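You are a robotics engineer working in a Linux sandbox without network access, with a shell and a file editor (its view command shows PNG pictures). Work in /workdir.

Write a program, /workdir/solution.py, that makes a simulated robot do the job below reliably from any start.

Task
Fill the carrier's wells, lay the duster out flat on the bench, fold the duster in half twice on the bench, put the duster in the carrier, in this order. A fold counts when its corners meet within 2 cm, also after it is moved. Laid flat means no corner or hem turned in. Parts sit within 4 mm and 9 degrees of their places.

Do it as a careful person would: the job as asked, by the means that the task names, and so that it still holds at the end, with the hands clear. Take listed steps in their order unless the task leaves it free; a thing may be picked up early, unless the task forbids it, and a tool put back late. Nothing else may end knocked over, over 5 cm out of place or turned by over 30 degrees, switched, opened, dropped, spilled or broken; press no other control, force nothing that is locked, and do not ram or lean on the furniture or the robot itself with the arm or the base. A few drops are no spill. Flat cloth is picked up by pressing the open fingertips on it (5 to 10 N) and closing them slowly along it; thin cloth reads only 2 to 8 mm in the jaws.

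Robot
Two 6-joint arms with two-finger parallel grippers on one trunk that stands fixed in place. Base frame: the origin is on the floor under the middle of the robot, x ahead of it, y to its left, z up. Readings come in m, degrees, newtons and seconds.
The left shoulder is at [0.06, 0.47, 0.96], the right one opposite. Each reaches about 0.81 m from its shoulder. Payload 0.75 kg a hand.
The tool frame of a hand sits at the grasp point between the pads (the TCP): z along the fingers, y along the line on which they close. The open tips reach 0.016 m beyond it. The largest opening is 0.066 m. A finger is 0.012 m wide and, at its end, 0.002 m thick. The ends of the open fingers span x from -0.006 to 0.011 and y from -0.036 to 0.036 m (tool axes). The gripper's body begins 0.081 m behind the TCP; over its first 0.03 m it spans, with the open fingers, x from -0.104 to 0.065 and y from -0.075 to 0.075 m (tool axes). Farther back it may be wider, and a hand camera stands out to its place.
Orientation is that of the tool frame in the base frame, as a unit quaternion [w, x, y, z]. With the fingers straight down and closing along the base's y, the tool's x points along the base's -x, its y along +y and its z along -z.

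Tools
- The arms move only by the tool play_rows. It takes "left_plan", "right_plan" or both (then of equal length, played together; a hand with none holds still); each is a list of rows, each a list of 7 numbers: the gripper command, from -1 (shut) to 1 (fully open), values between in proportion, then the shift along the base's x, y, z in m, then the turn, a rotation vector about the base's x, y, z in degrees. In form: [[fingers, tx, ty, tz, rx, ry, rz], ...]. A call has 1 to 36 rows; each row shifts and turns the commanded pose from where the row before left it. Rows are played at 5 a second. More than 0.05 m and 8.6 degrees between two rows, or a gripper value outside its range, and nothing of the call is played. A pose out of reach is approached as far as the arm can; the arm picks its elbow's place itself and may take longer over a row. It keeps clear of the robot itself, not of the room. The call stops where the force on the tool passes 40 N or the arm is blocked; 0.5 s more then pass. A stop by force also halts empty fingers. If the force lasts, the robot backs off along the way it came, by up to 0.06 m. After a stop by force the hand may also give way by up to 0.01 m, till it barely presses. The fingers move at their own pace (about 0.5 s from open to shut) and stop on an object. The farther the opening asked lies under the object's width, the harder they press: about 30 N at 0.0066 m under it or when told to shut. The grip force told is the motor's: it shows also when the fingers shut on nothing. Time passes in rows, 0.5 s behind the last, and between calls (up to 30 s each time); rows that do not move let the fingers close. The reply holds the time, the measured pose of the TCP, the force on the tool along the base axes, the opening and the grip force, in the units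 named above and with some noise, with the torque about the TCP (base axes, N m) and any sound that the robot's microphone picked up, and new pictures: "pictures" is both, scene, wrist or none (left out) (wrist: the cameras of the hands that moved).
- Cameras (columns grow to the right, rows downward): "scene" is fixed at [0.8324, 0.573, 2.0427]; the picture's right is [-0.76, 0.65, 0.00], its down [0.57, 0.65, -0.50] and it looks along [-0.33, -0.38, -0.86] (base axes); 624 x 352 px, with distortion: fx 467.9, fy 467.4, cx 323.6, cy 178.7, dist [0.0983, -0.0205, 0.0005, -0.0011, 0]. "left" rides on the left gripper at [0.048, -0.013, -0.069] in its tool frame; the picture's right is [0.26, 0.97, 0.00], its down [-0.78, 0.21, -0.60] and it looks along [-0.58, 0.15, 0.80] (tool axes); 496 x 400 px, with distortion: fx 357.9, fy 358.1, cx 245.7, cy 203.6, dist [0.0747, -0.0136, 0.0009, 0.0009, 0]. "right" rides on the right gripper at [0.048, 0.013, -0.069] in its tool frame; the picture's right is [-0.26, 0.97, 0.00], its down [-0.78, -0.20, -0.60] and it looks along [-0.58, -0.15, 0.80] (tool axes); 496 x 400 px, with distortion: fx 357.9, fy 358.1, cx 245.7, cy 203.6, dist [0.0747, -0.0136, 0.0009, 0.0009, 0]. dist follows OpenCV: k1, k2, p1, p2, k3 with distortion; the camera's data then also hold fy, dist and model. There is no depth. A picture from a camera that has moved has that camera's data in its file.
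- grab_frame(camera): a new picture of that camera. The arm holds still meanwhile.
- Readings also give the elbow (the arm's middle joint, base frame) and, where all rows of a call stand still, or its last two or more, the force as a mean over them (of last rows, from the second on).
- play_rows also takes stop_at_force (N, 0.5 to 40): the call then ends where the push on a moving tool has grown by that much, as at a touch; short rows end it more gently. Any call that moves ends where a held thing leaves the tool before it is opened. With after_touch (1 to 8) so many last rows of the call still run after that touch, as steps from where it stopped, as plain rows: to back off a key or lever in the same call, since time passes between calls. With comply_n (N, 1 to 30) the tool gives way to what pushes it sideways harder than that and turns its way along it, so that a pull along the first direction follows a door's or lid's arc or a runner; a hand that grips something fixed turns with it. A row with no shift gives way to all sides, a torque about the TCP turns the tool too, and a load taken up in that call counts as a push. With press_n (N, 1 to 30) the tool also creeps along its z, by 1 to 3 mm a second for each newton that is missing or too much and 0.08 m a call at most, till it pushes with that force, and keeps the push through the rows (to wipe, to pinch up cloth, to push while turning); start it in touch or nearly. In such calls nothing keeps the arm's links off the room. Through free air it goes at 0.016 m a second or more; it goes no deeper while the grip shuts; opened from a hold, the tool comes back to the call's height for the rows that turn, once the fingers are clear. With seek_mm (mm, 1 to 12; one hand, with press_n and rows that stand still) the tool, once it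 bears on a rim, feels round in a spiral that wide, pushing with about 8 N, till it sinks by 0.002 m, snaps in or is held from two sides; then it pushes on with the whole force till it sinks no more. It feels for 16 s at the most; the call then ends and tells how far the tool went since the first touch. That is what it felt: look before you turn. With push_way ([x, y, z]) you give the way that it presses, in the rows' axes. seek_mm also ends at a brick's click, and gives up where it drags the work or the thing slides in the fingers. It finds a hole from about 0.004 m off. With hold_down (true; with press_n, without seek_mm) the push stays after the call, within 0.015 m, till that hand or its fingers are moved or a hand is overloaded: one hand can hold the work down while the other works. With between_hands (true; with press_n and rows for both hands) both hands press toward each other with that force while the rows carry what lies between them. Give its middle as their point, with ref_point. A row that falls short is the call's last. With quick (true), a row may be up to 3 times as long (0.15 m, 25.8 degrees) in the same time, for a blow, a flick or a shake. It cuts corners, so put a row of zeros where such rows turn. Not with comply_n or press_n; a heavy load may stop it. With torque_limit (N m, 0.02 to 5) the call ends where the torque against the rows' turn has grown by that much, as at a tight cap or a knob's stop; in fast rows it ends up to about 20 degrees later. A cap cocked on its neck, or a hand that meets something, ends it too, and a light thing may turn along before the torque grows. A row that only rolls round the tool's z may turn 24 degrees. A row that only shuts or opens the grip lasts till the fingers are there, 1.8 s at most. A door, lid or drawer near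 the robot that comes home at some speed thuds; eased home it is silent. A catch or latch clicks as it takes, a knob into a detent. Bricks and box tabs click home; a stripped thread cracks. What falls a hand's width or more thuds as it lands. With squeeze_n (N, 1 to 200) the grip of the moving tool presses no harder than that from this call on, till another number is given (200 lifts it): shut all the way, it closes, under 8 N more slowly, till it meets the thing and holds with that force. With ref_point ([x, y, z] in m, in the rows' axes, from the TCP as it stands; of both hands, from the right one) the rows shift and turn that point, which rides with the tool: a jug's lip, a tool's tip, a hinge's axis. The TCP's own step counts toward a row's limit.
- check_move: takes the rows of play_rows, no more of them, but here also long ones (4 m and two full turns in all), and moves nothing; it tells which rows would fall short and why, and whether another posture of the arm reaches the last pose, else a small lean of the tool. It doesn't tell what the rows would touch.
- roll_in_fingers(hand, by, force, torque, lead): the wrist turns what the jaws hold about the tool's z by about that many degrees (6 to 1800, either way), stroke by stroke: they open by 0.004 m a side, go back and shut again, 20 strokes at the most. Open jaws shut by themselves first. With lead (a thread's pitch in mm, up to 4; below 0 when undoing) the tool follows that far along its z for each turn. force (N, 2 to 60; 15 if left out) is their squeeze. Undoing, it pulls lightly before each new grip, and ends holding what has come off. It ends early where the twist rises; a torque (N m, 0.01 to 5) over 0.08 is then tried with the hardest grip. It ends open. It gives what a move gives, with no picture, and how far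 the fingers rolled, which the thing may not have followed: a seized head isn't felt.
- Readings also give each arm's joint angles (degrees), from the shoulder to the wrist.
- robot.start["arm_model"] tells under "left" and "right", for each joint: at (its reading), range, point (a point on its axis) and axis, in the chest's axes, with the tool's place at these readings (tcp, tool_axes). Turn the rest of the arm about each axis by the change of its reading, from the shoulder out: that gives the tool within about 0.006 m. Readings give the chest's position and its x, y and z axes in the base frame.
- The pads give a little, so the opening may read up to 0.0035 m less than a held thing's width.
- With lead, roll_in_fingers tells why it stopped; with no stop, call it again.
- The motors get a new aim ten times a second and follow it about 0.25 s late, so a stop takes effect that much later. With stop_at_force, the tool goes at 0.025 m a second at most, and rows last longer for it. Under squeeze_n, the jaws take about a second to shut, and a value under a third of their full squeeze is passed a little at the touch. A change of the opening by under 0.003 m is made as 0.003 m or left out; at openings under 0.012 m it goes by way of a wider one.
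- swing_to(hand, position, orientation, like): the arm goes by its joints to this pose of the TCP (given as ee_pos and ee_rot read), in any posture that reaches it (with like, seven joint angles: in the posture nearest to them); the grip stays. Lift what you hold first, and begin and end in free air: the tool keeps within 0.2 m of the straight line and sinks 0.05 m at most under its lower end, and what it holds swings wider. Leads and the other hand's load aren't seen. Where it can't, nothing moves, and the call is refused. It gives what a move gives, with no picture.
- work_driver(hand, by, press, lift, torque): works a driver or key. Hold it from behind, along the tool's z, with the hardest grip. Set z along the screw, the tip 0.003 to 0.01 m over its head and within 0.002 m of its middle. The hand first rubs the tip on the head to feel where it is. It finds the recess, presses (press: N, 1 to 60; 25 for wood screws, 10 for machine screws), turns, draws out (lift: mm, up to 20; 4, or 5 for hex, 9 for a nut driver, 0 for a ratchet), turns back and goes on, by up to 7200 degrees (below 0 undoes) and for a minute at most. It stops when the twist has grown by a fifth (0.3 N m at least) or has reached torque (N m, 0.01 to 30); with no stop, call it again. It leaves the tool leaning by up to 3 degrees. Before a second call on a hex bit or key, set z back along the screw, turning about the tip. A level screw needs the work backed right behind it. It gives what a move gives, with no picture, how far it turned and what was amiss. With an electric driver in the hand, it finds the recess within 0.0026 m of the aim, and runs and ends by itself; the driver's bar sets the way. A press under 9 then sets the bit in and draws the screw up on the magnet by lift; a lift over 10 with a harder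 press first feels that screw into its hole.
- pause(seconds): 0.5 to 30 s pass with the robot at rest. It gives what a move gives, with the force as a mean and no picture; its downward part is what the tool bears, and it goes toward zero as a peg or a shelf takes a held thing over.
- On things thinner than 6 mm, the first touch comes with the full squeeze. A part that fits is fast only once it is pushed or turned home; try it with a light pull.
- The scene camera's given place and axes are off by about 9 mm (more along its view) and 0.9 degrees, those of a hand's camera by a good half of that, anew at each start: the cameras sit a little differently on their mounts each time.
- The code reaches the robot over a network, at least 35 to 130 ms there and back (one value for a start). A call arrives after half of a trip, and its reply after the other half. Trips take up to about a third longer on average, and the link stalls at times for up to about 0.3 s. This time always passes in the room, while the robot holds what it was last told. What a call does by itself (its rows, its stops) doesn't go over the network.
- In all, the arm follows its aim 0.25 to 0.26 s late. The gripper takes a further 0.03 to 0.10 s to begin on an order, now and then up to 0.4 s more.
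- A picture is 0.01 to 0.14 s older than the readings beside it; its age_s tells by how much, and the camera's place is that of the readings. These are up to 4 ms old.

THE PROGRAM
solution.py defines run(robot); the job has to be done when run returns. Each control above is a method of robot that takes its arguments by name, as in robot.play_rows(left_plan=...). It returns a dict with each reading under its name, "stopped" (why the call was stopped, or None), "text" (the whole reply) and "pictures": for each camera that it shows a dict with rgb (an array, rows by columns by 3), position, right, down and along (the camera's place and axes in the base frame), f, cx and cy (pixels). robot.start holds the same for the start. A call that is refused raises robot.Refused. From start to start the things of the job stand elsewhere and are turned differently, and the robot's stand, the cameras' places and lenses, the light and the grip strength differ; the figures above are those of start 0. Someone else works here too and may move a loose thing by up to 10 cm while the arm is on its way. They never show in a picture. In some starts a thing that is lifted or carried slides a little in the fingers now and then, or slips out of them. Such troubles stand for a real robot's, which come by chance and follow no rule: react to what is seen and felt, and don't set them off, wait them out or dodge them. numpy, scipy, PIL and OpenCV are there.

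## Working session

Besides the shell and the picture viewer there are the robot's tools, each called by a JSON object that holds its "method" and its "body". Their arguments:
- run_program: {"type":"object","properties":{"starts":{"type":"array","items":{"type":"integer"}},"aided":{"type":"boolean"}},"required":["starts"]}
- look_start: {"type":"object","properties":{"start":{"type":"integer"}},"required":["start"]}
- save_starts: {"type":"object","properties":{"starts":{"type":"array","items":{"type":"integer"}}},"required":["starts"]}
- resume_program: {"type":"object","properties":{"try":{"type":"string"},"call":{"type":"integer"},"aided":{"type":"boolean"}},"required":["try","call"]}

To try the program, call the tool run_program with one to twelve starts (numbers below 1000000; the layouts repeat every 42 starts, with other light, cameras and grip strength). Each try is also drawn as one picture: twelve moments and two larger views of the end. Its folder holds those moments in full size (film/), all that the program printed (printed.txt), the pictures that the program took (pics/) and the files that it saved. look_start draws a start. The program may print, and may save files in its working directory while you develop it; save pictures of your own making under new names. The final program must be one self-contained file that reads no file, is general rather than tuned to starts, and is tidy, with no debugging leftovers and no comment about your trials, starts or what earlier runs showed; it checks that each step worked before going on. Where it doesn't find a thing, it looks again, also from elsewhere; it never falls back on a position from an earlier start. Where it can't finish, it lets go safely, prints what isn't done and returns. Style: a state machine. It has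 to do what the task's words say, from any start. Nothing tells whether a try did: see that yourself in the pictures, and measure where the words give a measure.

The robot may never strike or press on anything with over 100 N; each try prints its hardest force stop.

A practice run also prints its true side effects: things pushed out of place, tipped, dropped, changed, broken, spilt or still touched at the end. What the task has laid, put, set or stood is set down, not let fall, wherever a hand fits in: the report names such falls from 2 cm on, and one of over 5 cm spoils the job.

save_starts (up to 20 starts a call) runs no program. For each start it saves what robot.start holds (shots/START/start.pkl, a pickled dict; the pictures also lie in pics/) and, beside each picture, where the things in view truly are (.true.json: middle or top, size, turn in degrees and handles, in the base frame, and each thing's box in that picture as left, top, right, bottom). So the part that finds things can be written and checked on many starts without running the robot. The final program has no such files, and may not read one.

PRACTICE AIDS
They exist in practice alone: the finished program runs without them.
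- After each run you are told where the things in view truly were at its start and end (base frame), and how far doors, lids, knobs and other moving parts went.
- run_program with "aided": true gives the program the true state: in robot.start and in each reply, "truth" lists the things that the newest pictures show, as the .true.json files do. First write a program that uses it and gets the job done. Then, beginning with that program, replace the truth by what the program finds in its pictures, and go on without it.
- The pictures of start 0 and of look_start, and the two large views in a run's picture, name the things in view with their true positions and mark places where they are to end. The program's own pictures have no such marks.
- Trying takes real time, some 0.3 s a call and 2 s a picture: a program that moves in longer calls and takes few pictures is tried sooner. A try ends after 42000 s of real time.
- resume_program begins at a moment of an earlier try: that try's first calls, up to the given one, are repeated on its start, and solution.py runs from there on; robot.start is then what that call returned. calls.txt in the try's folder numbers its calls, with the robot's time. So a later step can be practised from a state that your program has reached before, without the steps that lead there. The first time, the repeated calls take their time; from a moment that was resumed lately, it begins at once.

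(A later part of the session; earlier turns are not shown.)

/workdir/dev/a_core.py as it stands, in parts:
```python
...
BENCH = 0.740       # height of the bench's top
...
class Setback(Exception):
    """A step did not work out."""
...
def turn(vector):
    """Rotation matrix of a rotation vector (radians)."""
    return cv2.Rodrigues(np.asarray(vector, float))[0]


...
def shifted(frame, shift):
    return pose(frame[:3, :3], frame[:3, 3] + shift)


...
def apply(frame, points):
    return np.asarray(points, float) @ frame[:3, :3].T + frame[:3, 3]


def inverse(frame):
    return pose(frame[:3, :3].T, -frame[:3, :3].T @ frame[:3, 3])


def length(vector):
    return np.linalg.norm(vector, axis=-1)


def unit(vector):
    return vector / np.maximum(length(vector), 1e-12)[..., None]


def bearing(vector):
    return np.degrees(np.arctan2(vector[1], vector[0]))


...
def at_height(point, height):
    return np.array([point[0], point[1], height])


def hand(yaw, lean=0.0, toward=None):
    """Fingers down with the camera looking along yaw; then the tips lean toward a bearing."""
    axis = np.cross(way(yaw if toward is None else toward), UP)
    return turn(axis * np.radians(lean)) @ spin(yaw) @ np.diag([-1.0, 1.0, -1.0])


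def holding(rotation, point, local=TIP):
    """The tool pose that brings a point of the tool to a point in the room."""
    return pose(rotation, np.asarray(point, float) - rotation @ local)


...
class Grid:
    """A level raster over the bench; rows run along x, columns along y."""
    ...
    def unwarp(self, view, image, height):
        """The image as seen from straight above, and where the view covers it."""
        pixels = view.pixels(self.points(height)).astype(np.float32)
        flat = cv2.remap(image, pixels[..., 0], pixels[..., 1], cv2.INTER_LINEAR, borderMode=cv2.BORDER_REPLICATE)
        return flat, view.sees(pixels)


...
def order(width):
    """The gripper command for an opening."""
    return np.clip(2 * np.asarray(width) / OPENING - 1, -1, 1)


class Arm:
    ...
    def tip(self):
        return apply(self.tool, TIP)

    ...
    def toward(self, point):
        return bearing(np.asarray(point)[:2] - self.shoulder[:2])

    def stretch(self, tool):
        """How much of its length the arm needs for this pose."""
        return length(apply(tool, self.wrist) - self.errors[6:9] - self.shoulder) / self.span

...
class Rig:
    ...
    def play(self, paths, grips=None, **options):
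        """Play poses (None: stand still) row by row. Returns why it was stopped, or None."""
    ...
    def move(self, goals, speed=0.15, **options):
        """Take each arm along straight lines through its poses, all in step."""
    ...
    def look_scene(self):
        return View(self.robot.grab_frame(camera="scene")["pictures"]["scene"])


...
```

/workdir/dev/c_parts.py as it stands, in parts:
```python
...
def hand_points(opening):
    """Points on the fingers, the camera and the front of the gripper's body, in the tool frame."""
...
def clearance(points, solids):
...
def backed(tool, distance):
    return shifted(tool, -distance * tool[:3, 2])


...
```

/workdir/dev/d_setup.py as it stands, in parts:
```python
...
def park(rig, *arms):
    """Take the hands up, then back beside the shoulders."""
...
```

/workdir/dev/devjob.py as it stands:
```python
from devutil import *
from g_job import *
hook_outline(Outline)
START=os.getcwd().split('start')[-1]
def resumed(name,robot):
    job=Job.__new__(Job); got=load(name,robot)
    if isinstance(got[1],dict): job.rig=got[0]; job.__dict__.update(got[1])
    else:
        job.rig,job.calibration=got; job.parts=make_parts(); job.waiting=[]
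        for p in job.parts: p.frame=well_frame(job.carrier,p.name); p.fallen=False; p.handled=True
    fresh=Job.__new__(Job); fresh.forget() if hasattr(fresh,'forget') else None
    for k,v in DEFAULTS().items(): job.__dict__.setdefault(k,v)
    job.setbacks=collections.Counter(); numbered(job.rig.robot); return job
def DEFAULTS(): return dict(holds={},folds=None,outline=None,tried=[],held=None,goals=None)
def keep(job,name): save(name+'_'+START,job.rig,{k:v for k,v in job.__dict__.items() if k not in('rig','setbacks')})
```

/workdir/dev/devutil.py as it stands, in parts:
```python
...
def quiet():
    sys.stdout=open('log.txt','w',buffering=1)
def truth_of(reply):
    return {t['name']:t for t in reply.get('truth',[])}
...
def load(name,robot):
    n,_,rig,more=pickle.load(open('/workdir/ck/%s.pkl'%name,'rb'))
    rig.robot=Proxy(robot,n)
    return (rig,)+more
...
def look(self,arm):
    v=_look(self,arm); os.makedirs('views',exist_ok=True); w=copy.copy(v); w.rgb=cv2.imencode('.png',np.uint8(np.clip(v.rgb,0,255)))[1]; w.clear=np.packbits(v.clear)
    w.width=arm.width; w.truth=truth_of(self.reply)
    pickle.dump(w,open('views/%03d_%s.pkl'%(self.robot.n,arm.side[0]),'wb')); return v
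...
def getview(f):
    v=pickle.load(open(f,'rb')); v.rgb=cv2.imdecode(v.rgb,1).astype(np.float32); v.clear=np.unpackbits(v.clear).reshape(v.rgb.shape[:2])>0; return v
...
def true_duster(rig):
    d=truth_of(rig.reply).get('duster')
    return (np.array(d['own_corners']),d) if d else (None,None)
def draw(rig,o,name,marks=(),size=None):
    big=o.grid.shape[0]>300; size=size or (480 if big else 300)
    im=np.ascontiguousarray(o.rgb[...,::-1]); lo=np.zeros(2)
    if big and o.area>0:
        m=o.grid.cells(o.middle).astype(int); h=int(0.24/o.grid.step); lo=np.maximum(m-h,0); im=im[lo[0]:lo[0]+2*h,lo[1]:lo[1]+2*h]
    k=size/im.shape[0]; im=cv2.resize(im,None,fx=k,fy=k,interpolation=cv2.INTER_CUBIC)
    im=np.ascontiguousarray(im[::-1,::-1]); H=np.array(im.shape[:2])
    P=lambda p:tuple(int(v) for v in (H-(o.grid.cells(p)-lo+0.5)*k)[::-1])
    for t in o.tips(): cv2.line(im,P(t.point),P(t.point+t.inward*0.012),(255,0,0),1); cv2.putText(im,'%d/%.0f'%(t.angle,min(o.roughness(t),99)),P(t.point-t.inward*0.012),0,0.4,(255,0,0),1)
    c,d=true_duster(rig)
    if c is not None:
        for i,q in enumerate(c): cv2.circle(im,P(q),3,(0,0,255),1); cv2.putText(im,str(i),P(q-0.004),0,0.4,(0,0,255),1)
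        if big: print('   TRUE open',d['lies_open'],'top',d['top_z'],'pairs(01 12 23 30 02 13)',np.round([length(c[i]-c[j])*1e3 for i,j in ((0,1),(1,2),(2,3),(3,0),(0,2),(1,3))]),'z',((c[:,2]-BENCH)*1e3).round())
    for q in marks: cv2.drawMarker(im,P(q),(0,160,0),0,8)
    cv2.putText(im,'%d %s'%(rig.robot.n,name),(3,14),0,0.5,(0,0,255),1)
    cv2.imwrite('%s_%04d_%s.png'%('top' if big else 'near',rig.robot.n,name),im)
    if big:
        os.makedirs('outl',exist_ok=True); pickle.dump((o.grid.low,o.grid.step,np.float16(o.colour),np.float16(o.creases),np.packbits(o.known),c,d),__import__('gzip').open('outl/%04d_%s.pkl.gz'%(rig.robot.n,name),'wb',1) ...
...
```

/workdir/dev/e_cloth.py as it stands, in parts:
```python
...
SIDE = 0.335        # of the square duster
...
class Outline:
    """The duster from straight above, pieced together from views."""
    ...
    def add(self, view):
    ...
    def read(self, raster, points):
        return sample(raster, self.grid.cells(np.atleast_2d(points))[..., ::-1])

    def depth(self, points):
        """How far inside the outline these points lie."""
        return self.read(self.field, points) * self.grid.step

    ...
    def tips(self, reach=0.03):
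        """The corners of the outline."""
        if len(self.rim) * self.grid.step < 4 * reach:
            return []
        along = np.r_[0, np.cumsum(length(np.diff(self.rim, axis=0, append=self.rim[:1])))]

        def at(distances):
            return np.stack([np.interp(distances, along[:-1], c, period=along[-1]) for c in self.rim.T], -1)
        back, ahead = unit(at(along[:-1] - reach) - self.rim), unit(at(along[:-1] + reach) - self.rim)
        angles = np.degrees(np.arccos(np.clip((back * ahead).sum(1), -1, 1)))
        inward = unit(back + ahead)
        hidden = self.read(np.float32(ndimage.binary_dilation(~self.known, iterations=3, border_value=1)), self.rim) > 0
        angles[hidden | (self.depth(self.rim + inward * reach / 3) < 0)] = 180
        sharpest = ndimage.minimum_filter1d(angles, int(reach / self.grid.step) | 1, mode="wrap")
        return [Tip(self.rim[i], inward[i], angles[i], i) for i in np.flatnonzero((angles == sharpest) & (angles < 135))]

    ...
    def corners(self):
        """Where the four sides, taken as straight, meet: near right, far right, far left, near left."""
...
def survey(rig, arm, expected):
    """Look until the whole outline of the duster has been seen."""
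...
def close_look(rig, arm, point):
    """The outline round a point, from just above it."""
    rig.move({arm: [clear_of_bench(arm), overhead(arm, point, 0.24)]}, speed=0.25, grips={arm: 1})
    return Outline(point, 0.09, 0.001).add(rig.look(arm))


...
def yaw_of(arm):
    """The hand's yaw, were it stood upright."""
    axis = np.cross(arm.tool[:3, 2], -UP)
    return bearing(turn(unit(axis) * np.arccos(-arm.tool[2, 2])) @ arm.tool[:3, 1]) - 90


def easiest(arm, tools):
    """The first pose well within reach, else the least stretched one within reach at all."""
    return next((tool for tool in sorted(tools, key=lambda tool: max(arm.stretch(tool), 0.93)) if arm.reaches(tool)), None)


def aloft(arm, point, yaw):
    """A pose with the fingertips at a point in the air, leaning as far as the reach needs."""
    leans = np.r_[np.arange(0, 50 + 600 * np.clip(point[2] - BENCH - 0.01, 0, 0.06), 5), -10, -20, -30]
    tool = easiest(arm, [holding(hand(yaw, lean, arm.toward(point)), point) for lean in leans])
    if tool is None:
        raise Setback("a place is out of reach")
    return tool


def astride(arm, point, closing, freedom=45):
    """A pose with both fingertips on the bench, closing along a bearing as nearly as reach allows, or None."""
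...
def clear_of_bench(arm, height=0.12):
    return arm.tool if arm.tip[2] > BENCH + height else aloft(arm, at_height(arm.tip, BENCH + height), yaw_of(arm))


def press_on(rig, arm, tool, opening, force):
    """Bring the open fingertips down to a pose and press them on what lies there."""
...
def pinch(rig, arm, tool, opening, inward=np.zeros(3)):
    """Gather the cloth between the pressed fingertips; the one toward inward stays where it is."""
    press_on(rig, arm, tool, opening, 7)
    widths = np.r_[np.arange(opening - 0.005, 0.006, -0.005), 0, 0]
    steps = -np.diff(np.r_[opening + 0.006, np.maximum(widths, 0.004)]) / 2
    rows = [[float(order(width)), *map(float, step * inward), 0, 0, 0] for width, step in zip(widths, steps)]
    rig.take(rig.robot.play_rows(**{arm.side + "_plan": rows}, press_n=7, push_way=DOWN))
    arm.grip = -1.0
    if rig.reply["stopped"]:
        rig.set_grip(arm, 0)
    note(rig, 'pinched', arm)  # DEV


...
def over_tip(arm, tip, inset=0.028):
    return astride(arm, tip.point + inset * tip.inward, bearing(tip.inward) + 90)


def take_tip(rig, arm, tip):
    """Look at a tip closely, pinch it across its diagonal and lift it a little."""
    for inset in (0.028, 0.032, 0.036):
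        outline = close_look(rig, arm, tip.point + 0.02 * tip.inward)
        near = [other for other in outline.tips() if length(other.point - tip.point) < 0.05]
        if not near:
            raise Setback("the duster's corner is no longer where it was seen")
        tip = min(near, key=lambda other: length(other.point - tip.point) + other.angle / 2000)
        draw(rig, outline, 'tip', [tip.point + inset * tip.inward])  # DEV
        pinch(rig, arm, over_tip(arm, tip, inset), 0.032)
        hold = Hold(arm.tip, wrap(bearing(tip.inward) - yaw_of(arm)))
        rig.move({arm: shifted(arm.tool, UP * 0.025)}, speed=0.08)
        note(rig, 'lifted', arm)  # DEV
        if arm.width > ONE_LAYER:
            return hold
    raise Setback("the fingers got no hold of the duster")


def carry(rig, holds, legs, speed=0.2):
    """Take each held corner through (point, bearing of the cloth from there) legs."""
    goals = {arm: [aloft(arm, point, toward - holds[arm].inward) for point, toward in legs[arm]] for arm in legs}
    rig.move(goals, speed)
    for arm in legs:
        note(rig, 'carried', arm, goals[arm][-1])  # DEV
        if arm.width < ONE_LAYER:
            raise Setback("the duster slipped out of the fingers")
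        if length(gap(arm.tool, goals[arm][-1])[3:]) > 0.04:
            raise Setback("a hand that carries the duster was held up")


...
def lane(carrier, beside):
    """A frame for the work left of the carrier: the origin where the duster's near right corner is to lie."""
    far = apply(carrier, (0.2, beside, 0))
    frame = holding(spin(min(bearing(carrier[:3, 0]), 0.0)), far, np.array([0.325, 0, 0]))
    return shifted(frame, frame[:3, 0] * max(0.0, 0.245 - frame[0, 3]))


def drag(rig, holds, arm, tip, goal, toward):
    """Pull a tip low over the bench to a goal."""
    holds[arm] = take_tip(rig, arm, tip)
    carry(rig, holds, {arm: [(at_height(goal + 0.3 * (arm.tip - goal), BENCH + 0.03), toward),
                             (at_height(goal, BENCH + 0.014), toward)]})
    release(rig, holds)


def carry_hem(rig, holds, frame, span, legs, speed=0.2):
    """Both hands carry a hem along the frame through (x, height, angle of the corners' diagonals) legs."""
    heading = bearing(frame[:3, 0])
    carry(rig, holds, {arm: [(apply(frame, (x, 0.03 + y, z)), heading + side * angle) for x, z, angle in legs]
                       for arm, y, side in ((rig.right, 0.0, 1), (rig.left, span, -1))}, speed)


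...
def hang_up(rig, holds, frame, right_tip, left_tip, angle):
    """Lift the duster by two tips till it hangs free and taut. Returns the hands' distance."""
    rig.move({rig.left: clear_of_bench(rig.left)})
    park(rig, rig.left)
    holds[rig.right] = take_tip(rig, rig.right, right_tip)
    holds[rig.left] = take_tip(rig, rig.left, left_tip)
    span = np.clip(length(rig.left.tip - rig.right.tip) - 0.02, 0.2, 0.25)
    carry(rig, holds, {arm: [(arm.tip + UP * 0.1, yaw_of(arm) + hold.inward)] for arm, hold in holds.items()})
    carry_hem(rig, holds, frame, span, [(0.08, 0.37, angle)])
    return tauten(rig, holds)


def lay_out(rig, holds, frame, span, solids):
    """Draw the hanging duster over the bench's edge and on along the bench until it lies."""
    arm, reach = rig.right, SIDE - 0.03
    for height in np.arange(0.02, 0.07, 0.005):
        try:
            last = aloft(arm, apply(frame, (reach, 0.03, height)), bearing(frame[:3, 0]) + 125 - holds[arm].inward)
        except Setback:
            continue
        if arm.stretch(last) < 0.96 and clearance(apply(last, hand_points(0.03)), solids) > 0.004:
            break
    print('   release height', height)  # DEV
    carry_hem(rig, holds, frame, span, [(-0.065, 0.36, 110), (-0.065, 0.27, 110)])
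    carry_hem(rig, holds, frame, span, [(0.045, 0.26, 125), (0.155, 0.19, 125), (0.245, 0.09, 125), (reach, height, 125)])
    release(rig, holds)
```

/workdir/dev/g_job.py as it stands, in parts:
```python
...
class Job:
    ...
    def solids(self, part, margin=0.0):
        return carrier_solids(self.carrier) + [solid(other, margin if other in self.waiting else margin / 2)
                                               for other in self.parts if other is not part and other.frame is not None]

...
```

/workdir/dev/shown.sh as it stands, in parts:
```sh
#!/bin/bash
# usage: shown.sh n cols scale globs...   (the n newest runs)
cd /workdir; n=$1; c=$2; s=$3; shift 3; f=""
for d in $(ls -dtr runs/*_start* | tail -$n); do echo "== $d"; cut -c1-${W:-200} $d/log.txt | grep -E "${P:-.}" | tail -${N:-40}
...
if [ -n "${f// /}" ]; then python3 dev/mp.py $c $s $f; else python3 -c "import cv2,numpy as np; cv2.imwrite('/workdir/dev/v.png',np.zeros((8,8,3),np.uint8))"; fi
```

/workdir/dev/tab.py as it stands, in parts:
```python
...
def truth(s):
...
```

```bash
cd /workdir/dev; python3 - <<'EOF'
import re
s=open('e_cloth.py').read()
s=s.replace('''        hidden = self.read(np.float32(ndimage.binary_dilation(~self.known, iterations=3, border_value=1)), self.rim) > 0
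        angles[hidden | (self.depth(self.rim + inward * reach / 3) < 0)] = 180
        sharpest = ndimage.minimum_filter1d(angles, int(reach / self.grid.step) | 1, mode="wrap")
''','''        window = int(1.5 * reach / self.grid.step) | 1
        hidden = self.read(np.float32(ndimage.binary_dilation(~self.known, iterations=2, border_value=1)), self.rim)
        hidden = ndimage.maximum_filter1d(hidden, window, mode="wrap") > 0
        angles[hidden | (self.depth(self.rim + inward * reach / 3) < 0)] = 180
        sharpest = ndimage.minimum_filter1d(angles, window, mode="wrap")
''')
s=s.replace('''    """A pose with the fingertips at a point in the air, leaning as far as the reach needs."""
    leans = np.r_[np.arange(0, 50 + 600 * np.clip(point[2] - BENCH - 0.01, 0, 0.06), 5), -10, -20, -30]
    tool = easiest(arm, [holding(hand(yaw, lean, arm.toward(point)), point) for lean in leans])
    if tool is None:
        raise Setback("a place is out of reach")
    return tool
''','''    """A pose with the fingertips at a point in the air, leaning as far as the reach needs, or None."""
    leans = np.r_[np.arange(0, 41 + 400 * np.clip(point[2] - BENCH - 0.02, 0, 0.1), 2.5), -10, -20, -30]
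    return easiest(arm, [holding(hand(yaw, lean, arm.toward(point)), point) for lean in leans])
''')
s=s.replace('''    return arm.tool if arm.tip[2] > BENCH + height else aloft(arm, at_height(arm.tip, BENCH + height), yaw_of(arm))
''','''    raised = aloft(arm, at_height(arm.tip, BENCH + height), yaw_of(arm)) if arm.tip[2] < BENCH + height else arm.tool
    return backed(arm.tool, height) if raised is None else raised
''')
s=s.replace('''    rig.move(goals, speed)
    for arm in legs:''','''    if any(tool is None for tools in goals.values() for tool in tools):
        raise Setback("a place is out of reach")
    rig.move(goals, speed)
    for arm in legs:''')
a=s.index('    arm, reach = rig.right, SIDE - 0.03'); b=s.index("    carry_hem(rig, holds, frame, span, [(-0.065, 0.36, 110)")
s=s[:a]+'''    arm, yaw = rig.right, bearing(frame[:3, 0]) + 125 - holds[rig.right].inward
    ends = itertools.product(np.arange(0.305, 0.2, -0.005), np.arange(0.02, 0.066, 0.005))
    for reach, height in sorted(ends, key=lambda end: end[1] - 1.2 * end[0] + 3 * max(0.0, 0.29 - end[0])):
        last = aloft(arm, apply(frame, (reach, 0.03, height)), yaw)
        if last is not None and arm.stretch(last) < 0.96 and clearance(apply(last, hand_points(0.03)), solids) > 0.003:
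            break
    print('   release at', reach, height)  # DEV
'''+s[b:]
s=s.replace('''    press_on(rig, arm, tool, opening, 7)
''','''    press_on(rig, arm, tool, opening, 7)
    print('   roll %.1f want %.1f' % tuple(np.degrees([arm.tool[2, 1], tool[2, 1]])))  # DEV
''')
s=s.replace('''    rig.move({rig.left: clear_of_bench(rig.left)})
    park(rig, rig.left)''','''    park(rig, rig.left)''')
open('e_cloth.py','w').write(s)
s=open('mp.py').read(); print(s); print(open('mont.py').read())
EOF
cat > ../solution.py <<'EOF'
import sys; sys.path.insert(0,'/workdir/dev')
from devjob import *
def run(robot):
    quiet(); job=resumed('dragged_'+START,robot); rig=job.rig; L,R=rig.left,rig.right; C=job.carrier; holds={}
    o=job.outline; T=o.tips()
    a,b=sorted(T,key=lambda t:t.angle)[:2]
    F=lane(C,0.225)
    span=hang_up(rig,holds,F,a,b,110)
    lay_out(rig,holds,F,span,job.solids(None)); park(rig,R)
    o=survey(rig,L,apply(F,(SIDE/2,SIDE/2,0))); q=o.corners(); draw(rig,o,'laid',q); print(o.area,length(q-np.roll(q,1,0)),o.depth(q),apply(inverse(F),q)[:,:2].ravel())
    job.outline=o; keep(job,'laid')
EOF
sed -i "s/    cv2.putText(im,'%d %s'%(rig.robot.n,name),(3,14),0,0.5,(0,0,255),1)//" devutil.py
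```

```text
import sys, cv2, glob, os
sys.path.insert(0,'/workdir/dev')
from mont import mont
# usage: mp.py cols scale files...
cols=int(sys.argv[1]); sc=float(sys.argv[2]); ims=[]
for f in sys.argv[3:]:
    im=cv2.imread(f); im=cv2.resize(im,None,fx=sc,fy=sc,interpolation=cv2.INTER_AREA if sc<1 else cv2.INTER_CUBIC)
    cv2.putText(im,os.path.basename(f)[:-4],(3,14),0,0.5,(0,0,255),1); ims.append(im)
cv2.imwrite('/workdir/dev/v.png',mont(ims,cols))

import pickle, cv2, numpy as np, sys
def load(s): return pickle.load(open(f'/workdir/shots/{s}/start.pkl','rb'))
def mont(ims, cols):
    h=max(i.shape[0] for i in ims); w=max(i.shape[1] for i in ims)
    rows=(len(ims)+cols-1)//cols
    M=np.zeros((rows*h,cols*w,3),np.uint8)
    for k,i in enumerate(ims):
        M[k//cols*h:k//cols*h+i.shape[0],k%cols*w:k%cols*w+i.shape[1]]=i
    return M
if __name__=='__main__':
    for g in range(4):
        ims=[]
        for s in range(g*12,min(g*12+12,45)):
            im=load(s)['pictures']['scene']['rgb'][:,:,::-1].copy()
            cv2.putText(im,str(s),(5,25),0,0.9,(0,0,255),2)
            ims.append(im)
        cv2.imwrite(f'/workdir/dev/m{g}.png',mont(ims,3))
```

{"method": "resume_program", "body": {"try": "070_start0", "call": 319, "aided": true}}

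```text
start 0: the program crashed; ended at 571 s after 33 calls; force stops 0; side effects: hc cloth is still touched; picture: runs/071_start0/film.png
truly, at the start (base frame, m): screen spray middle [0.606, -0.273, 0.796], turned -85.0 degrees; contact cleaner middle [0.595, -0.143, 0.791], turned -85.0 degrees; dusting brush middle [0.585, -0.019, 0.784], turned -85.0 degrees; heat paste middle [0.612, -0.338, 0.767], turned -85.0 degrees; solder dispenser middle [0.601, -0.208, 0.775], turned -85.0 degrees; fuse pack middle [0.59, -0.079, 0.77], turned -85.0 degrees; duster middle [0.475, 0.264, 0.761], its own corners [[0.448, 0.268, 0.741], [0.4, 0.195, 0.761], [0.602, 0.248, 0.741], [0.502, 0.373, 0.742]], 24% lying open; bench top [0.594, -0.098, 0.74], turned -85.0 degrees; carrier top [0.409, -0.129, 0.744], turned -85.0 degrees; folded blue t-shirt middle [0.522, -0.591, 0.769], turned -84.0 degrees; folded blue t-shirt middle [0.529, -0.597, 0.749], turned -87.0 degrees
truly, at the end (base frame, m): screen spray middle [0.495, -0.266, 0.796], turned -140.0 degrees; contact cleaner middle [0.5, -0.329, 0.791], turned -100.0 degrees; dusting brush middle [0.426, -0.272, 0.784], turned -49.0 degrees; heat paste middle [0.433, -0.335, 0.767], turned -52.0 degrees; solder dispenser middle [0.356, -0.279, 0.775], turned -80.0 degrees; fuse pack middle [0.362, -0.341, 0.77], turned -85.0 degrees; duster middle [0.464, 0.206, 0.755], its own corners [[0.444, 0.266, 0.741], [0.362, 0.22, 0.761], [0.409, 0.054, 0.763], [0.65, 0.185, 0.742]], 40% lying open; bench top [0.594, -0.098, 0.74], turned -85.0 degrees; carrier top [0.409, -0.128, 0.744], turned -85.0 degrees; long steel tray middle [0.598, -0.178, 0.746], turned -85.0 degrees; house-call carrier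 middle [0.415, -0.193, 0.757], turned -85.0 degrees
352 Traceback (most recent call last):
352   File "<frozen runpy>", line 203, in _run_module_as_main
352   File "<frozen runpy>", line 88, in _run_code
352   File "solution.py", line 8, in run
    span=hang_up(rig,holds,F,a,b,110)
352   File "/workdir/dev/e_cloth.py", line 314, in hang_up
    holds[rig.left] = take_tip(rig, rig.left, left_tip)
                      ~~~~~~~~^^^^^^^^^^^^^^^^^^^^^^^^^
352   File "/workdir/dev/e_cloth.py", line 246, in take_tip
    raise Setback("the fingers got no hold of the duster")
352 a_core.Setback: the fingers got no hold of the duster
```

```bash
cd /workdir; N=90 dev/shown.sh 1 3 0.8 'top_*.png' 'near_*.png'
```

```text
== runs/071_start0
326    roll -0.5 want 0.0
327    pinched r t=524 tip [0.419 0.076 0.75 ] lean 32 str 0.93 F [-2.41 -3.16  8.59] w 5.8  
328    lifted r t=526 tip [0.415 0.072 0.763] lean 30 str 0.93 F [ 5.5  7.5 -3.4] w 2.4  
334    roll -0.5 want -0.0
335    pinched l t=538 tip [0.593 0.222 0.748] lean 11 str 0.91 F [-3.46  1.55  8.44] w 0.0  
336    lifted l t=539 tip [0.591 0.223 0.768] lean 10 str 0.92 F [ 0.2  0.3 -3.6] w 0.0  
342    roll -0.4 want 0.0
343    pinched l t=557 tip [0.601 0.215 0.749] lean 16 str 0.91 F [-0.65  0.38  8.88] w 0.0  
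344    lifted l t=558 tip [0.598 0.215 0.765] lean 15 str 0.91 F [ 1.  -0.2 -3.8] w 0.0  
350    roll -0.1 want 0.0
351    pinched l t=570 tip [0.611 0.196 0.748] lean 16 str 0.93 F [-3.59  2.09  8.37] w 0.0  
352    lifted l t=571 tip [0.607 0.197 0.764] lean 15 str 0.93 F [ 3.2 -2.7 -3.3] w 0.0  
```

View /workdir/dev/v.png

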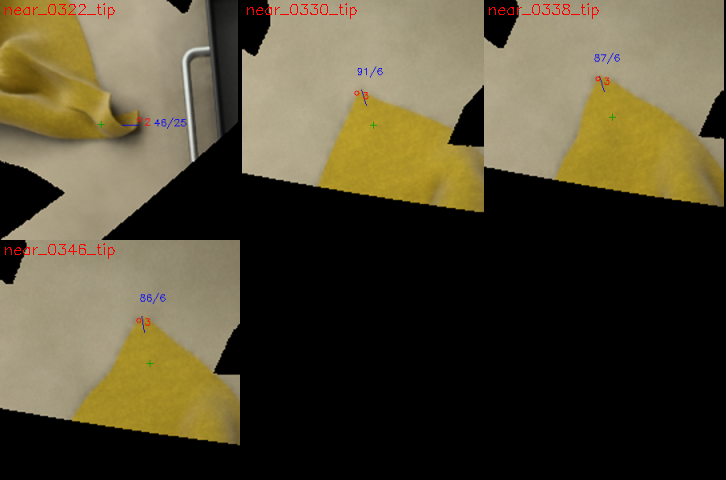

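```bash
cd /workdir/dev; python3 - <<'EOF'
from devutil import *
import glob
for n in ('lay1_1','fold1b_1','strip_1','packet_1'):
    print(n,pickle.load(open('/workdir/ck/%s.pkl'%n,'rb'))[:2])
ims=[]
for f in ('071_start0/views/322_r.pkl','071_start0/views/330_l.pkl'):
    v=getview('/workdir/runs/'+f); c=np.array(v.truth['duster']['own_corners'])[2 if '_r' in f else 3]
    m=c+([0.01,0.04,0] if '_r' in f else [-0.035,-0.02,0])
    g=Grid(m-0.06,m+0.06,0.0002); fl,seen=g.unwarp(v,v.rgb,BENCH+0.003)
    ims.append(np.uint8(np.clip((fl-[120,100,0])*[2.2,2.2,1.3]+[60,50,0],0,255))[::-1,::-1,::-1])
cv2.imwrite('v.png',np.hstack(ims))
EOF
```

```text
lay1_1 (99, '027_start1')
fold1b_1 (154, '036_start1')
strip_1 (181, '056_start1')
packet_1 (212, '056_start1')Traceback (most recent call last):
  File "<stdin>", line 11, in <module>
    return _nx.concatenate(arrs, 1, dtype=dtype, casting=casting)
           ~~~~~~~~~~~~~~~^^^^^^^^^^^^^^^^^^^^^^^^^^^^^^^^^^^^^^^
ValueError: all the input array dimensions except for the concatenation axis must match exactly, but along dimension 0, the array at index 0 has size 600 and the array at index 1 has size 601
```

View /workdir/dev/v.png

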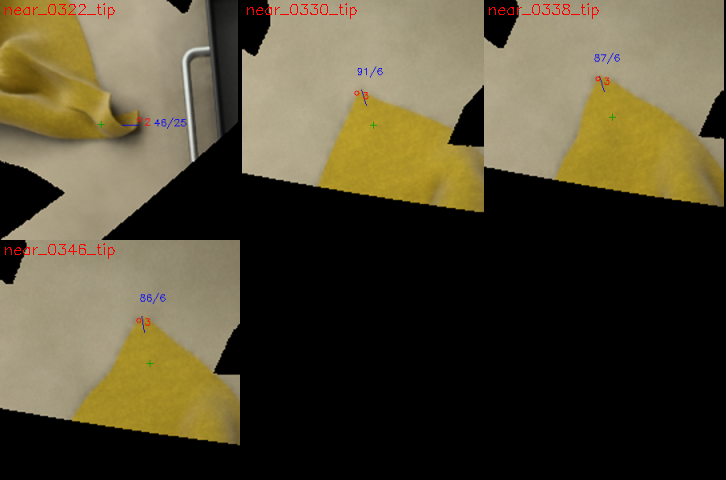

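```bash
cd /workdir/dev; cat >> devjob.py <<'EOF'
Arm.balance=np.ones(3,np.float32)
def shot(rig,arm,name): cv2.imwrite('g%s.png'%name,np.uint8(np.clip(rig.look(arm).rgb[...,::-1],0,255)))
def tilt(T,axis,deg): return holding(turn(axis*np.radians(deg))@T[:3,:3],apply(T,TIP))
def variant():
    k=int(open('/workdir/ck/variant').read()); open('/workdir/ck/variant','w').write(str(k+1)); return k
def tcorners(rig):
    return np.array(truth_of(rig.robot.grab_frame(camera='scene'))['duster']['own_corners'])
EOF
cat > ../solution.py <<'EOF'
import sys; sys.path.insert(0,'/workdir/dev')
from devjob import *
def run(robot):
    quiet(); job=resumed('lay1_1',robot); rig=job.rig; L,R=rig.left,rig.right; C=job.carrier
    builtins.note=lambda *a:0
    park(rig,R); c0=tcorners(rig); print(c0.ravel())
    nl,fl=sorted(np.argsort(c0[:,1])[2:],key=lambda i:c0[i,0]); nr=min(np.argsort(c0[:,1])[:2],key=lambda i:c0[i,0])
    for k,mode in enumerate('CACBDE'):
      for i in (nl,fl,nr):
        arm=R if i==nr else L
        if i==nr: park(rig,L)
        o=close_look(rig,arm,at_height(c0[i],BENCH)); c,_=true_duster(rig); draw(rig,o,'%s%d'%(mode,i),size=200)
        p=at_height(c[i],BENCH); a,b=[unit(at_height(c[(i+s)%4]-c[i],0)) for s in (1,-1)]
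        if abs(a[0])<abs(b[0]): a,b=b,a
        u=unit(a+b); inw=np.zeros(3)
        if mode=='A': w=0.032; T=astride(arm,p+0.026*u,bearing(u)+90)
        if mode=='B': w=0.062; T=astride(arm,p+0.038*u,bearing(u)+90)
        if mode=='E': w=0.038; T=astride(arm,p+0.031*u,bearing(u))
        if mode=='C': w=0.036; inw=a; T=tilt(astride(arm,p+0.016*b+0.009*a,bearing(a),0),np.cross(a,UP),4)
        if mode=='D': w=0.042; inw=u; T=tilt(astride(arm,p+0.013*u,bearing(u),0),np.cross(u,UP),4)
        pinch(rig,arm,T,w,inw); T1=arm.tool
        rig.move({arm:shifted(arm.tool,UP*0.03)},speed=0.08); shot(rig,arm,'%d%s%d'%(k,mode,i)); c2,_=true_duster(rig)
        print('RESULT',mode,i,'w %.1f'%(arm.width*1e3),'corner from tip (a,b,z)',(np.array([a,b,UP])@(c2[i]-arm.tip)*1e3).round())
        rig.move({arm:shifted(T,UP*0.009)},speed=0.06); rig.play({arm:[None]*5},press_n=3,push_way=DOWN)
        rig.play({arm:[None]*6},{arm:order(np.linspace(0.006,w,6))},press_n=3,push_way=DOWN)
        rig.move({arm:clear_of_bench(arm)})
        if i==nr: park(rig,R)
EOF
```

```text
(no output)
```

{"method": "resume_program", "body": {"try": "027_start1", "call": 99, "aided": true}}

```text
start 1: the program crashed; ended at 187 s after 0 calls; force stops 0; side effects: none; picture: runs/072_start1/film.png
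truly, at the start (base frame, m): screen spray middle [0.57, -0.365, 0.796], turned -93.0 degrees; contact cleaner middle [0.578, -0.236, 0.791], turned -93.0 degrees; dusting brush middle [0.585, -0.111, 0.784], turned -93.0 degrees; heat paste middle [0.566, -0.43, 0.767], turned -93.0 degrees; solder dispenser middle [0.574, -0.3, 0.775], turned -93.0 degrees; fuse pack middle [0.581, -0.171, 0.77], turned -93.0 degrees; duster middle [0.51, 0.17, 0.761], its own corners [[0.484, 0.178, 0.741], [0.426, 0.112, 0.761], [0.634, 0.136, 0.741], [0.552, 0.273, 0.742]], 24% lying open; bench top [0.577, -0.206, 0.74], turned -93.0 degrees; carrier top [0.389, -0.21, 0.744], turned -93.0 degrees; house-call carrier middle [0.385, -0.275, 0.757], turned -93.0 degrees; long steel tray middle [0.576, -0.27, 0.746], turned -93.0 degrees; folded blue t-shirt middle [0.436, -0.683, 0.769], turned -92.0 degrees; folded blue t-shirt middle [0.442, -0.691, 0.749], turned -95.0 degrees
truly, at the end (base frame, m): screen spray middle [0.57, -0.365, 0.796], turned -93.0 degrees; contact cleaner middle [0.578, -0.236, 0.791], turned -93.0 degrees; dusting brush middle [0.585, -0.111, 0.784], turned -93.0 degrees; heat paste middle [0.566, -0.43, 0.767], turned -93.0 degrees; solder dispenser middle [0.574, -0.3, 0.775], turned -93.0 degrees; fuse pack middle [0.581, -0.171, 0.77], turned -93.0 degrees; duster middle [0.444, 0.111, 0.741], its own corners [[0.294, 0.296, 0.741], [0.269, -0.04, 0.741], [0.597, -0.064, 0.741], [0.62, 0.254, 0.741]], 96% lying open; carrier top [0.389, -0.21, 0.744], turned -93.0 degrees; folded blue t-shirt middle [0.436, -0.683, 0.769], turned -92.0 degrees; folded blue t-shirt middle [0.442, -0.691, 0.749], turned -95.0 degrees; house-call carrier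 middle [0.385, -0.275, 0.757], turned -93.0 degrees
Traceback (most recent call last):
  File "solution.py", line 4, in run
    quiet(); job=resumed('lay1_1',robot); rig=job.rig; L,R=rig.left,rig.right; C=job.carrier
                 ~~~~~~~^^^^^^^^^^^^^^^^
  File "/workdir/dev/devjob.py", line 9, in resumed
    job.rig,job.calibration=got; job.parts=make_parts(); job.waiting=[]
    ^^^^^^^^^^^^^^^^^^^^^^^
ValueError: too many values to unpack (expected 2)
```

```bash
cd /workdir; P='RESULT|STOP|\[' N=90 dev/shown.sh 1 9 0.8 'near_*.png'
```

```text
== runs/072_start1
```

View /workdir/dev/v.png

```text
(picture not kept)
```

```bash
cd /workdir/dev; sed -i 's/job.rig,job.calibration=got;/job.rig,job.calibration=got[:2];/' devjob.py; python3 -c "
from devjob import *
print([type(x) for x in pickle.load(open('/workdir/ck/lay1_1.pkl','rb'))[3]])"
```

```text
[<class 'a_core.Calibration'>, <class 'e_cloth.Outline'>]
```

{"method": "resume_program", "body": {"try": "027_start1", "call": 99, "aided": true}}

```text
start 1: the program crashed; ended at 355 s after 99 calls; force stops 0; side effects: none; picture: runs/073_start1/film.png
truly, at the start (base frame, m): screen spray middle [0.57, -0.365, 0.796], turned -93.0 degrees; contact cleaner middle [0.578, -0.236, 0.791], turned -93.0 degrees; dusting brush middle [0.585, -0.111, 0.784], turned -93.0 degrees; heat paste middle [0.566, -0.43, 0.767], turned -93.0 degrees; solder dispenser middle [0.574, -0.3, 0.775], turned -93.0 degrees; fuse pack middle [0.581, -0.171, 0.77], turned -93.0 degrees; duster middle [0.51, 0.17, 0.761], its own corners [[0.484, 0.178, 0.741], [0.426, 0.112, 0.761], [0.634, 0.136, 0.741], [0.552, 0.273, 0.742]], 24% lying open; bench top [0.577, -0.206, 0.74], turned -93.0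 degrees; carrier top [0.389, -0.21, 0.744], turned -93.0 degrees; house-call carrier middle [0.385, -0.275, 0.757], turned -93.0 degrees; long steel tray middle [0.576, -0.27, 0.746], turned -93.0 degrees; folded blue t-shirt middle [0.436, -0.683, 0.769], turned -92.0 degrees; folded blue t-shirt middle [0.442, -0.691, 0.749], turned -95.0 degrees
truly, at the end (base frame, m): screen spray middle [0.57, -0.365, 0.796], turned -93.0 degrees; contact cleaner middle [0.578, -0.236, 0.791], turned -93.0 degrees; dusting brush middle [0.585, -0.111, 0.784], turned -93.0 degrees; heat paste middle [0.566, -0.43, 0.767], turned -93.0 degrees; solder dispenser middle [0.574, -0.3, 0.775], turned -93.0 degrees; fuse pack middle [0.581, -0.171, 0.77], turned -93.0 degrees; duster middle [0.44, 0.13, 0.741], its own corners [[0.32, 0.324, 0.754], [0.248, 0.006, 0.751], [0.57, -0.065, 0.741], [0.613, 0.245, 0.741]], 98% lying open; carrier top [0.389, -0.21, 0.744], turned -93.0 degrees; folded blue t-shirt middle [0.436, -0.683, 0.769], turned -92.0 degrees; folded blue t-shirt middle [0.442, -0.691, 0.749], turned -95.0 degrees; house-call carrier middle [0.385, -0.275, 0.757], turned -93.0 degrees; blue plug middle [0.616, 0.578, 0.746], turned -93.0 degrees; blue lead middle [0.485, 0.584, 0.743]; white plug middle [0.622, 0.633, 0.746], turned -93.0 degrees; white lead middle [0.488, 0.639, 0.743]; blue plug middle [0.354, 0.593, 0.746], turned -93.0 degrees
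198 Traceback (most recent call last):
198   File "<frozen runpy>", line 203, in _run_module_as_main
198   File "<frozen runpy>", line 88, in _run_code
198   File "solution.py", line 19, in run
    if mode=='C': w=0.036; inw=a; T=tilt(astride(arm,p+0.016*b+0.009*a,bearing(a),0),np.cross(a,UP),4)
                                    ~~~~^^^^^^^^^^^^^^^^^^^^^^^^^^^^^^^^^^^^^^^^^^^^^^^^^^^^^^^^^^^^^^
198   File "/workdir/dev/devjob.py", line 18, in tilt
    def tilt(T,axis,deg): return holding(turn(axis*np.radians(deg))@T[:3,:3],apply(T,TIP))
                                                                    ~^^^^^^^
198 TypeError: 'NoneType' object is not subscriptable
```

```bash
cd /workdir; P='RESULT|STOP|\[' N=90 dev/shown.sh 1 9 0.8 'near_*.png'
```

```text
== runs/073_start1
101 [ 0.294  0.296  0.741  0.269 -0.04   0.741  0.597 -0.064  0.741  0.62   0.254  0.741]
110 RESULT C 0 w 2.0 corner from tip (a,b,z) [  3. -20.   2.]
123 RESULT C 3 w 0.0 corner from tip (a,b,z) [-26. -12. -26.]
137 RESULT C 1 w 1.0 corner from tip (a,b,z) [-3. -7.  8.]
151 RESULT A 0 w 1.7 corner from tip (a,b,z) [-13. -23.  11.]
164 RESULT A 3 w 1.4 corner from tip (a,b,z) [ -2. -19. -20.]
178 RESULT A 1 w 0.0 corner from tip (a,b,z) [-23. -26. -16.]
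192 RESULT C 0 w 2.4 corner from tip (a,b,z) [  3. -23.  10.]
```

View /workdir/dev/v.png

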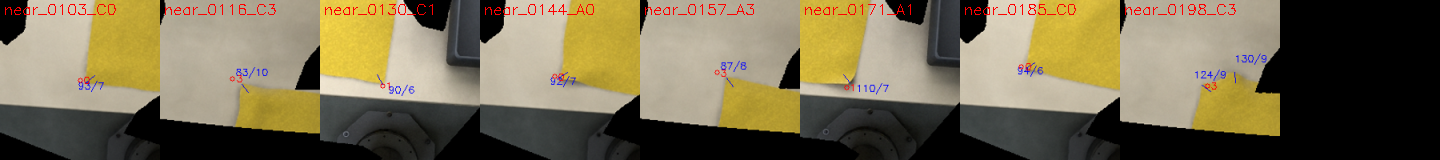

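```bash
cd /workdir/dev; python3 - <<'EOF'
s=open('e_cloth.py').read()
s=s.replace("for inset in (0.028, 0.032, 0.036):","for inset, opening in ((0.028, 0.032), (0.04, 0.062), (0.036, 0.05), (0.046, 0.066)):")
s=s.replace("pinch(rig, arm, over_tip(arm, tip, inset), 0.032)","pinch(rig, arm, over_tip(arm, tip, inset), opening)")
open('e_cloth.py','w').write(s)
EOF
cat > ../solution.py <<'EOF'
import sys; sys.path.insert(0,'/workdir/dev')
from devjob import *
def run(robot):
    quiet(); job=resumed({'0':'filledb_0'}.get(START,'filled_'+START),robot); rig=job.rig; L,R=rig.left,rig.right; C=job.carrier; holds={}
    park(rig,L,R)
    o=Outline(np.array([0.5,0.1,BENCH]),0.7,0.004).add(rig.look_scene()); print('scene',o.middle,o.area)
    o=survey(rig,L,o.middle); draw(rig,o,'heap')
    T=o.tips()
    t=min(T,key=lambda t:length(t.point-apply(C,(0.224,0.425,0)))); goal=apply(C,(0.04,0.265,0))
    drag(rig,holds,L,t,goal,R.toward(goal)+15)
    o=survey(rig,L,(o.middle+goal)/2); draw(rig,o,'dragged'); T=o.tips()
    job.outline=o; keep(job,'dragged')
    c,_=true_duster(rig); a,b=[min(T,key=lambda t:length(t.point-c[i])) for i in (2,3)]
    F=lane(C,0.245)
    span=hang_up(rig,holds,F,a,b,110)
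    lay_out(rig,holds,F,span,job.solids(None)); park(rig,R)
    o=survey(rig,L,apply(F,(SIDE/2,SIDE/2,0))); q=o.corners(); draw(rig,o,'laid',q); print(o.area,length(q-np.roll(q,1,0)),o.depth(q),apply(inverse(F),q)[:,:2].ravel())
    job.outline=o; keep(job,'laid')
EOF
```

```text
(no output)
```

{"method": "resume_program", "body": {"try": "065_start13", "call": 188, "aided": true}}

```text
start 13: the program ran to its end; ended at 411 s after 55 calls; force stops 0; side effects: none; picture: runs/074_start13/film.png
truly, at the start (base frame, m): screen spray middle [0.601, -0.429, 0.796], turned -87.0 degrees; contact cleaner middle [0.593, -0.299, 0.791], turned -87.0 degrees; dusting brush middle [0.585, -0.174, 0.784], turned -87.0 degrees; heat paste middle [0.605, -0.494, 0.767], turned -87.0 degrees; solder dispenser middle [0.597, -0.364, 0.775], turned -87.0 degrees; fuse pack middle [0.589, -0.234, 0.77], turned -87.0 degrees; duster middle [0.482, 0.097, 0.761], its own corners [[0.456, 0.102, 0.741], [0.404, 0.032, 0.761], [0.609, 0.074, 0.741], [0.515, 0.204, 0.742]], 24% lying open; bench top [0.582, -0.272, 0.74], turned -88.0 degrees; carrier top [0.395, -0.292, 0.744], turned -88.0 degrees; house-call carrier middle [0.397, -0.357, 0.757], turned -88.0 degrees; long steel tray middle [0.595, -0.334, 0.746], turned -87.0 degrees
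truly, at the end (base frame, m): screen spray middle [0.473, -0.434, 0.796], turned -135.0 degrees; contact cleaner middle [0.475, -0.498, 0.791], turned -103.0 degrees; dusting brush middle [0.404, -0.436, 0.784], turned -144.0 degrees; heat paste middle [0.407, -0.499, 0.767], turned 175.0 degrees; solder dispenser middle [0.335, -0.439, 0.775], turned -95.0 degrees; fuse pack middle [0.336, -0.502, 0.77], turned -88.0 degrees; duster middle [0.438, 0.037, 0.746], its own corners [[0.338, 0.204, 0.741], [0.292, -0.108, 0.741], [0.594, -0.089, 0.741], [0.58, 0.173, 0.741]], 76% lying open; bench top [0.582, -0.272, 0.74], turned -88.0 degrees; carrier top [0.396, -0.292, 0.744], turned -88.0 degrees; house-call carrier middle [0.398, -0.357, 0.757], turned -88.0 degrees; folded blue t-shirt middle [0.484, -0.759, 0.769], turned -87.0 degrees; folded blue t-shirt middle [0.491, -0.766, 0.749], turned -90.0 degrees; long steel tray middle [0.595, -0.334, 0.746], turned -86.0 degrees
205 CHECKPOINT dragged_13 try 074_start13 call 205
243 CHECKPOINT laid_13 try 074_start13 call 243
```

```bash
cd /workdir; N=90 dev/shown.sh 1 4 0.75 'top_*.png' 'near_*.png'
```

```text
== runs/074_start13
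190 scene [0.4913 0.0874 0.74  ] 0.027215999999999997
192    TRUE open 0.24 top 0.809 pairs(01 12 23 30 02 13) [ 89. 210. 160. 118. 156. 206.] z [ 1. 21.  1.  2.]
198    roll -0.1 want 0.0
199    pinched l t=311 tip [0.61  0.074 0.747] lean 41 str 0.93 F [-3.73  4.11  8.78] w 2.1  
200    lifted l t=312 tip [0.603 0.079 0.759] lean 40 str 0.93 F [ 7.  -3.8 -3.7] w 2.1  
201    carried l t=317 tip [ 0.439 -0.093  0.753] lean 30 str 0.94 F [-3.4  4.5  1.2] w 2.1 miss [2. 4. 1.] 
205    TRUE open 0.33 top 0.796 pairs(01 12 23 30 02 13) [ 97. 184. 277. 164. 228. 244.] z [ 1. 20.  1.  2.]
205 CHECKPOINT dragged_13 205
212    roll -0.7 want 0.0
213    pinched r t=345 tip [ 0.442 -0.091  0.743] lean 1 str 0.88 F [-3.91 -3.61  8.51] w 5.9  
214    lifted r t=346 tip [ 0.44  -0.095  0.76 ] lean 0 str 0.88 F [-0.2  0.1 -3.2] w 3.0  
220    roll -0.3 want -0.0
221    pinched l t=364 tip [0.607 0.054 0.746] lean 42 str 0.93 F [-1.95  1.91  8.73] w 0.0  
222    lifted l t=365 tip [0.602 0.06  0.758] lean 40 str 0.92 F [ 6.4 -5.9 -4.5] w 0.0  
228    roll 0.4 want 0.0
229    pinched l t=379 tip [0.595 0.044 0.746] lean 41 str 0.93 F [-2.56  3.14  8.6 ] w 2.6  
230    lifted l t=380 tip [0.592 0.045 0.76 ] lean 40 str 0.93 F [ 6.  -6.4 -4.6] w 2.6  
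231    carried r t=382 tip [ 0.443 -0.091  0.86 ] lean 0 str 0.91 F [ 0.1  0.5 -1.9] w 3.0 miss [-2. -4.  1.] 
231    carried l t=382 tip [0.593 0.044 0.864] lean 37 str 0.92 F [ 0.9 -2.3 -2. ] w 2.6 miss [-1.  1. -4.] 
232    carried r t=384 tip [ 0.359 -0.072  1.114] lean 18 str 0.93 F [ 0.2 -0.5 -2.8] w 3.0 miss [-1. -2. -4.] 
232    carried l t=384 tip [0.365 0.117 1.124] lean 11 str 0.94 F [ 0.7 -0.9 -1.2] w 2.6 miss [ -7.  10. -14.] 
233    span 0.203 gain 0.014 pull 7.1
234    span 0.209 gain 0.006 pull 8.1
234    release at 0.305 0.02
235    carried r t=388 tip [ 0.211 -0.074  1.01 ] lean 0 str 0.83 F [ 3.8 10.8  0.9] w 3.2 miss [ 1.  0. -0.] 
235    carried l t=388 tip [0.211 0.134 1.012] lean 1 str 0.75 F [-1.1 -5.2  1.8] w 2.6 miss [ 2. -3. -2.] 
236    carried r t=392 tip [ 0.577 -0.077  0.754] lean 24 str 0.92 F [-6.8 -2.6  1.8] w 3.0 miss [6. 3. 6.] 
236    carried l t=392 tip [0.577 0.133 0.752] lean 16 str 0.92 F [-6.   2.5  2.1] w 2.4 miss [ 5. -2.  8.] 
243    TRUE open 0.76 top 0.773 pairs(01 12 23 30 02 13) [315. 303. 262. 244. 389. 402.] z [1. 1. 1. 1.]
243 0.084272 [0.2791 0.3129 0.2574 0.3176] [-0.0203 -0.0145 -0.017  -0.0141] [-0.0023  0.0059  0.3104 -0.003   0.3381  0.2529  0.022   0.2839]
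243 CHECKPOINT laid_13 243
```

View /workdir/dev/v.png

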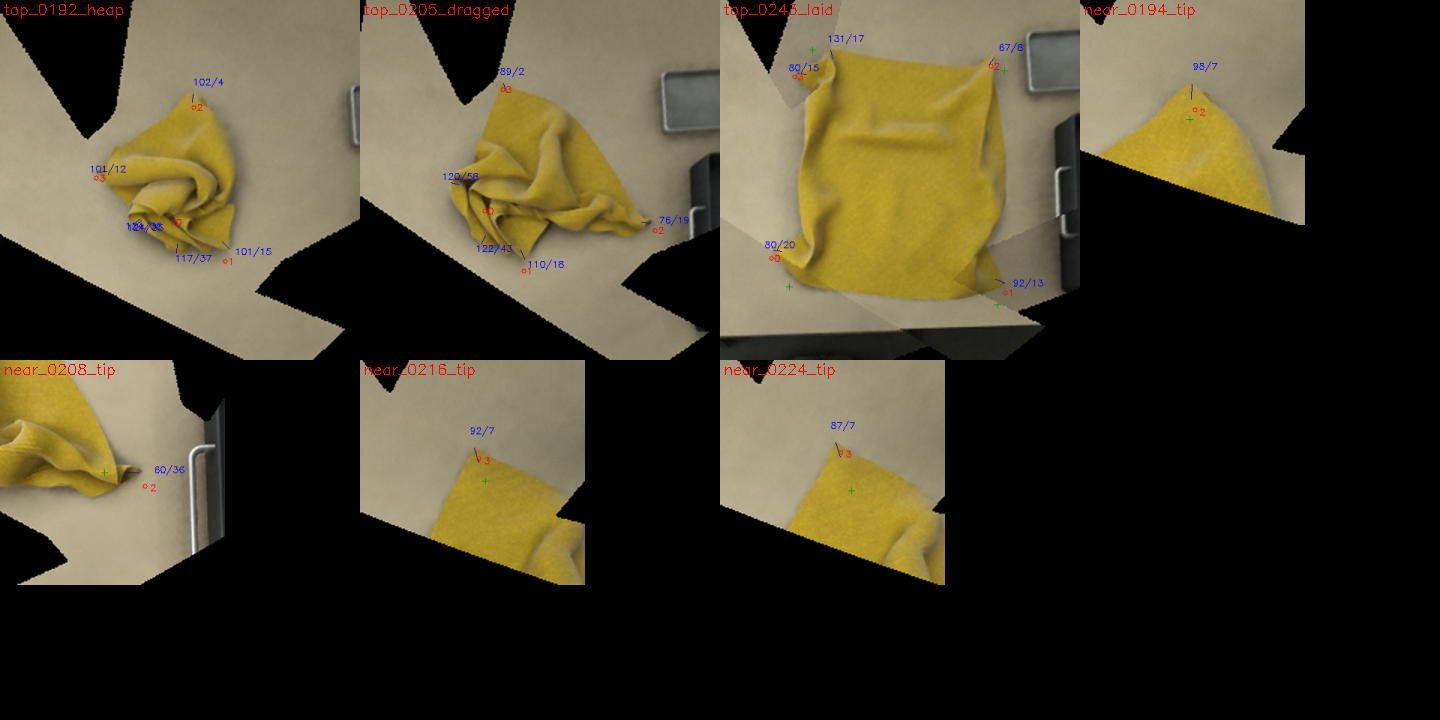

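```bash
cd /workdir; python3 dev/mp.py 4 0.7 runs/073_start1/g*.png
```

```text
(no output)
```

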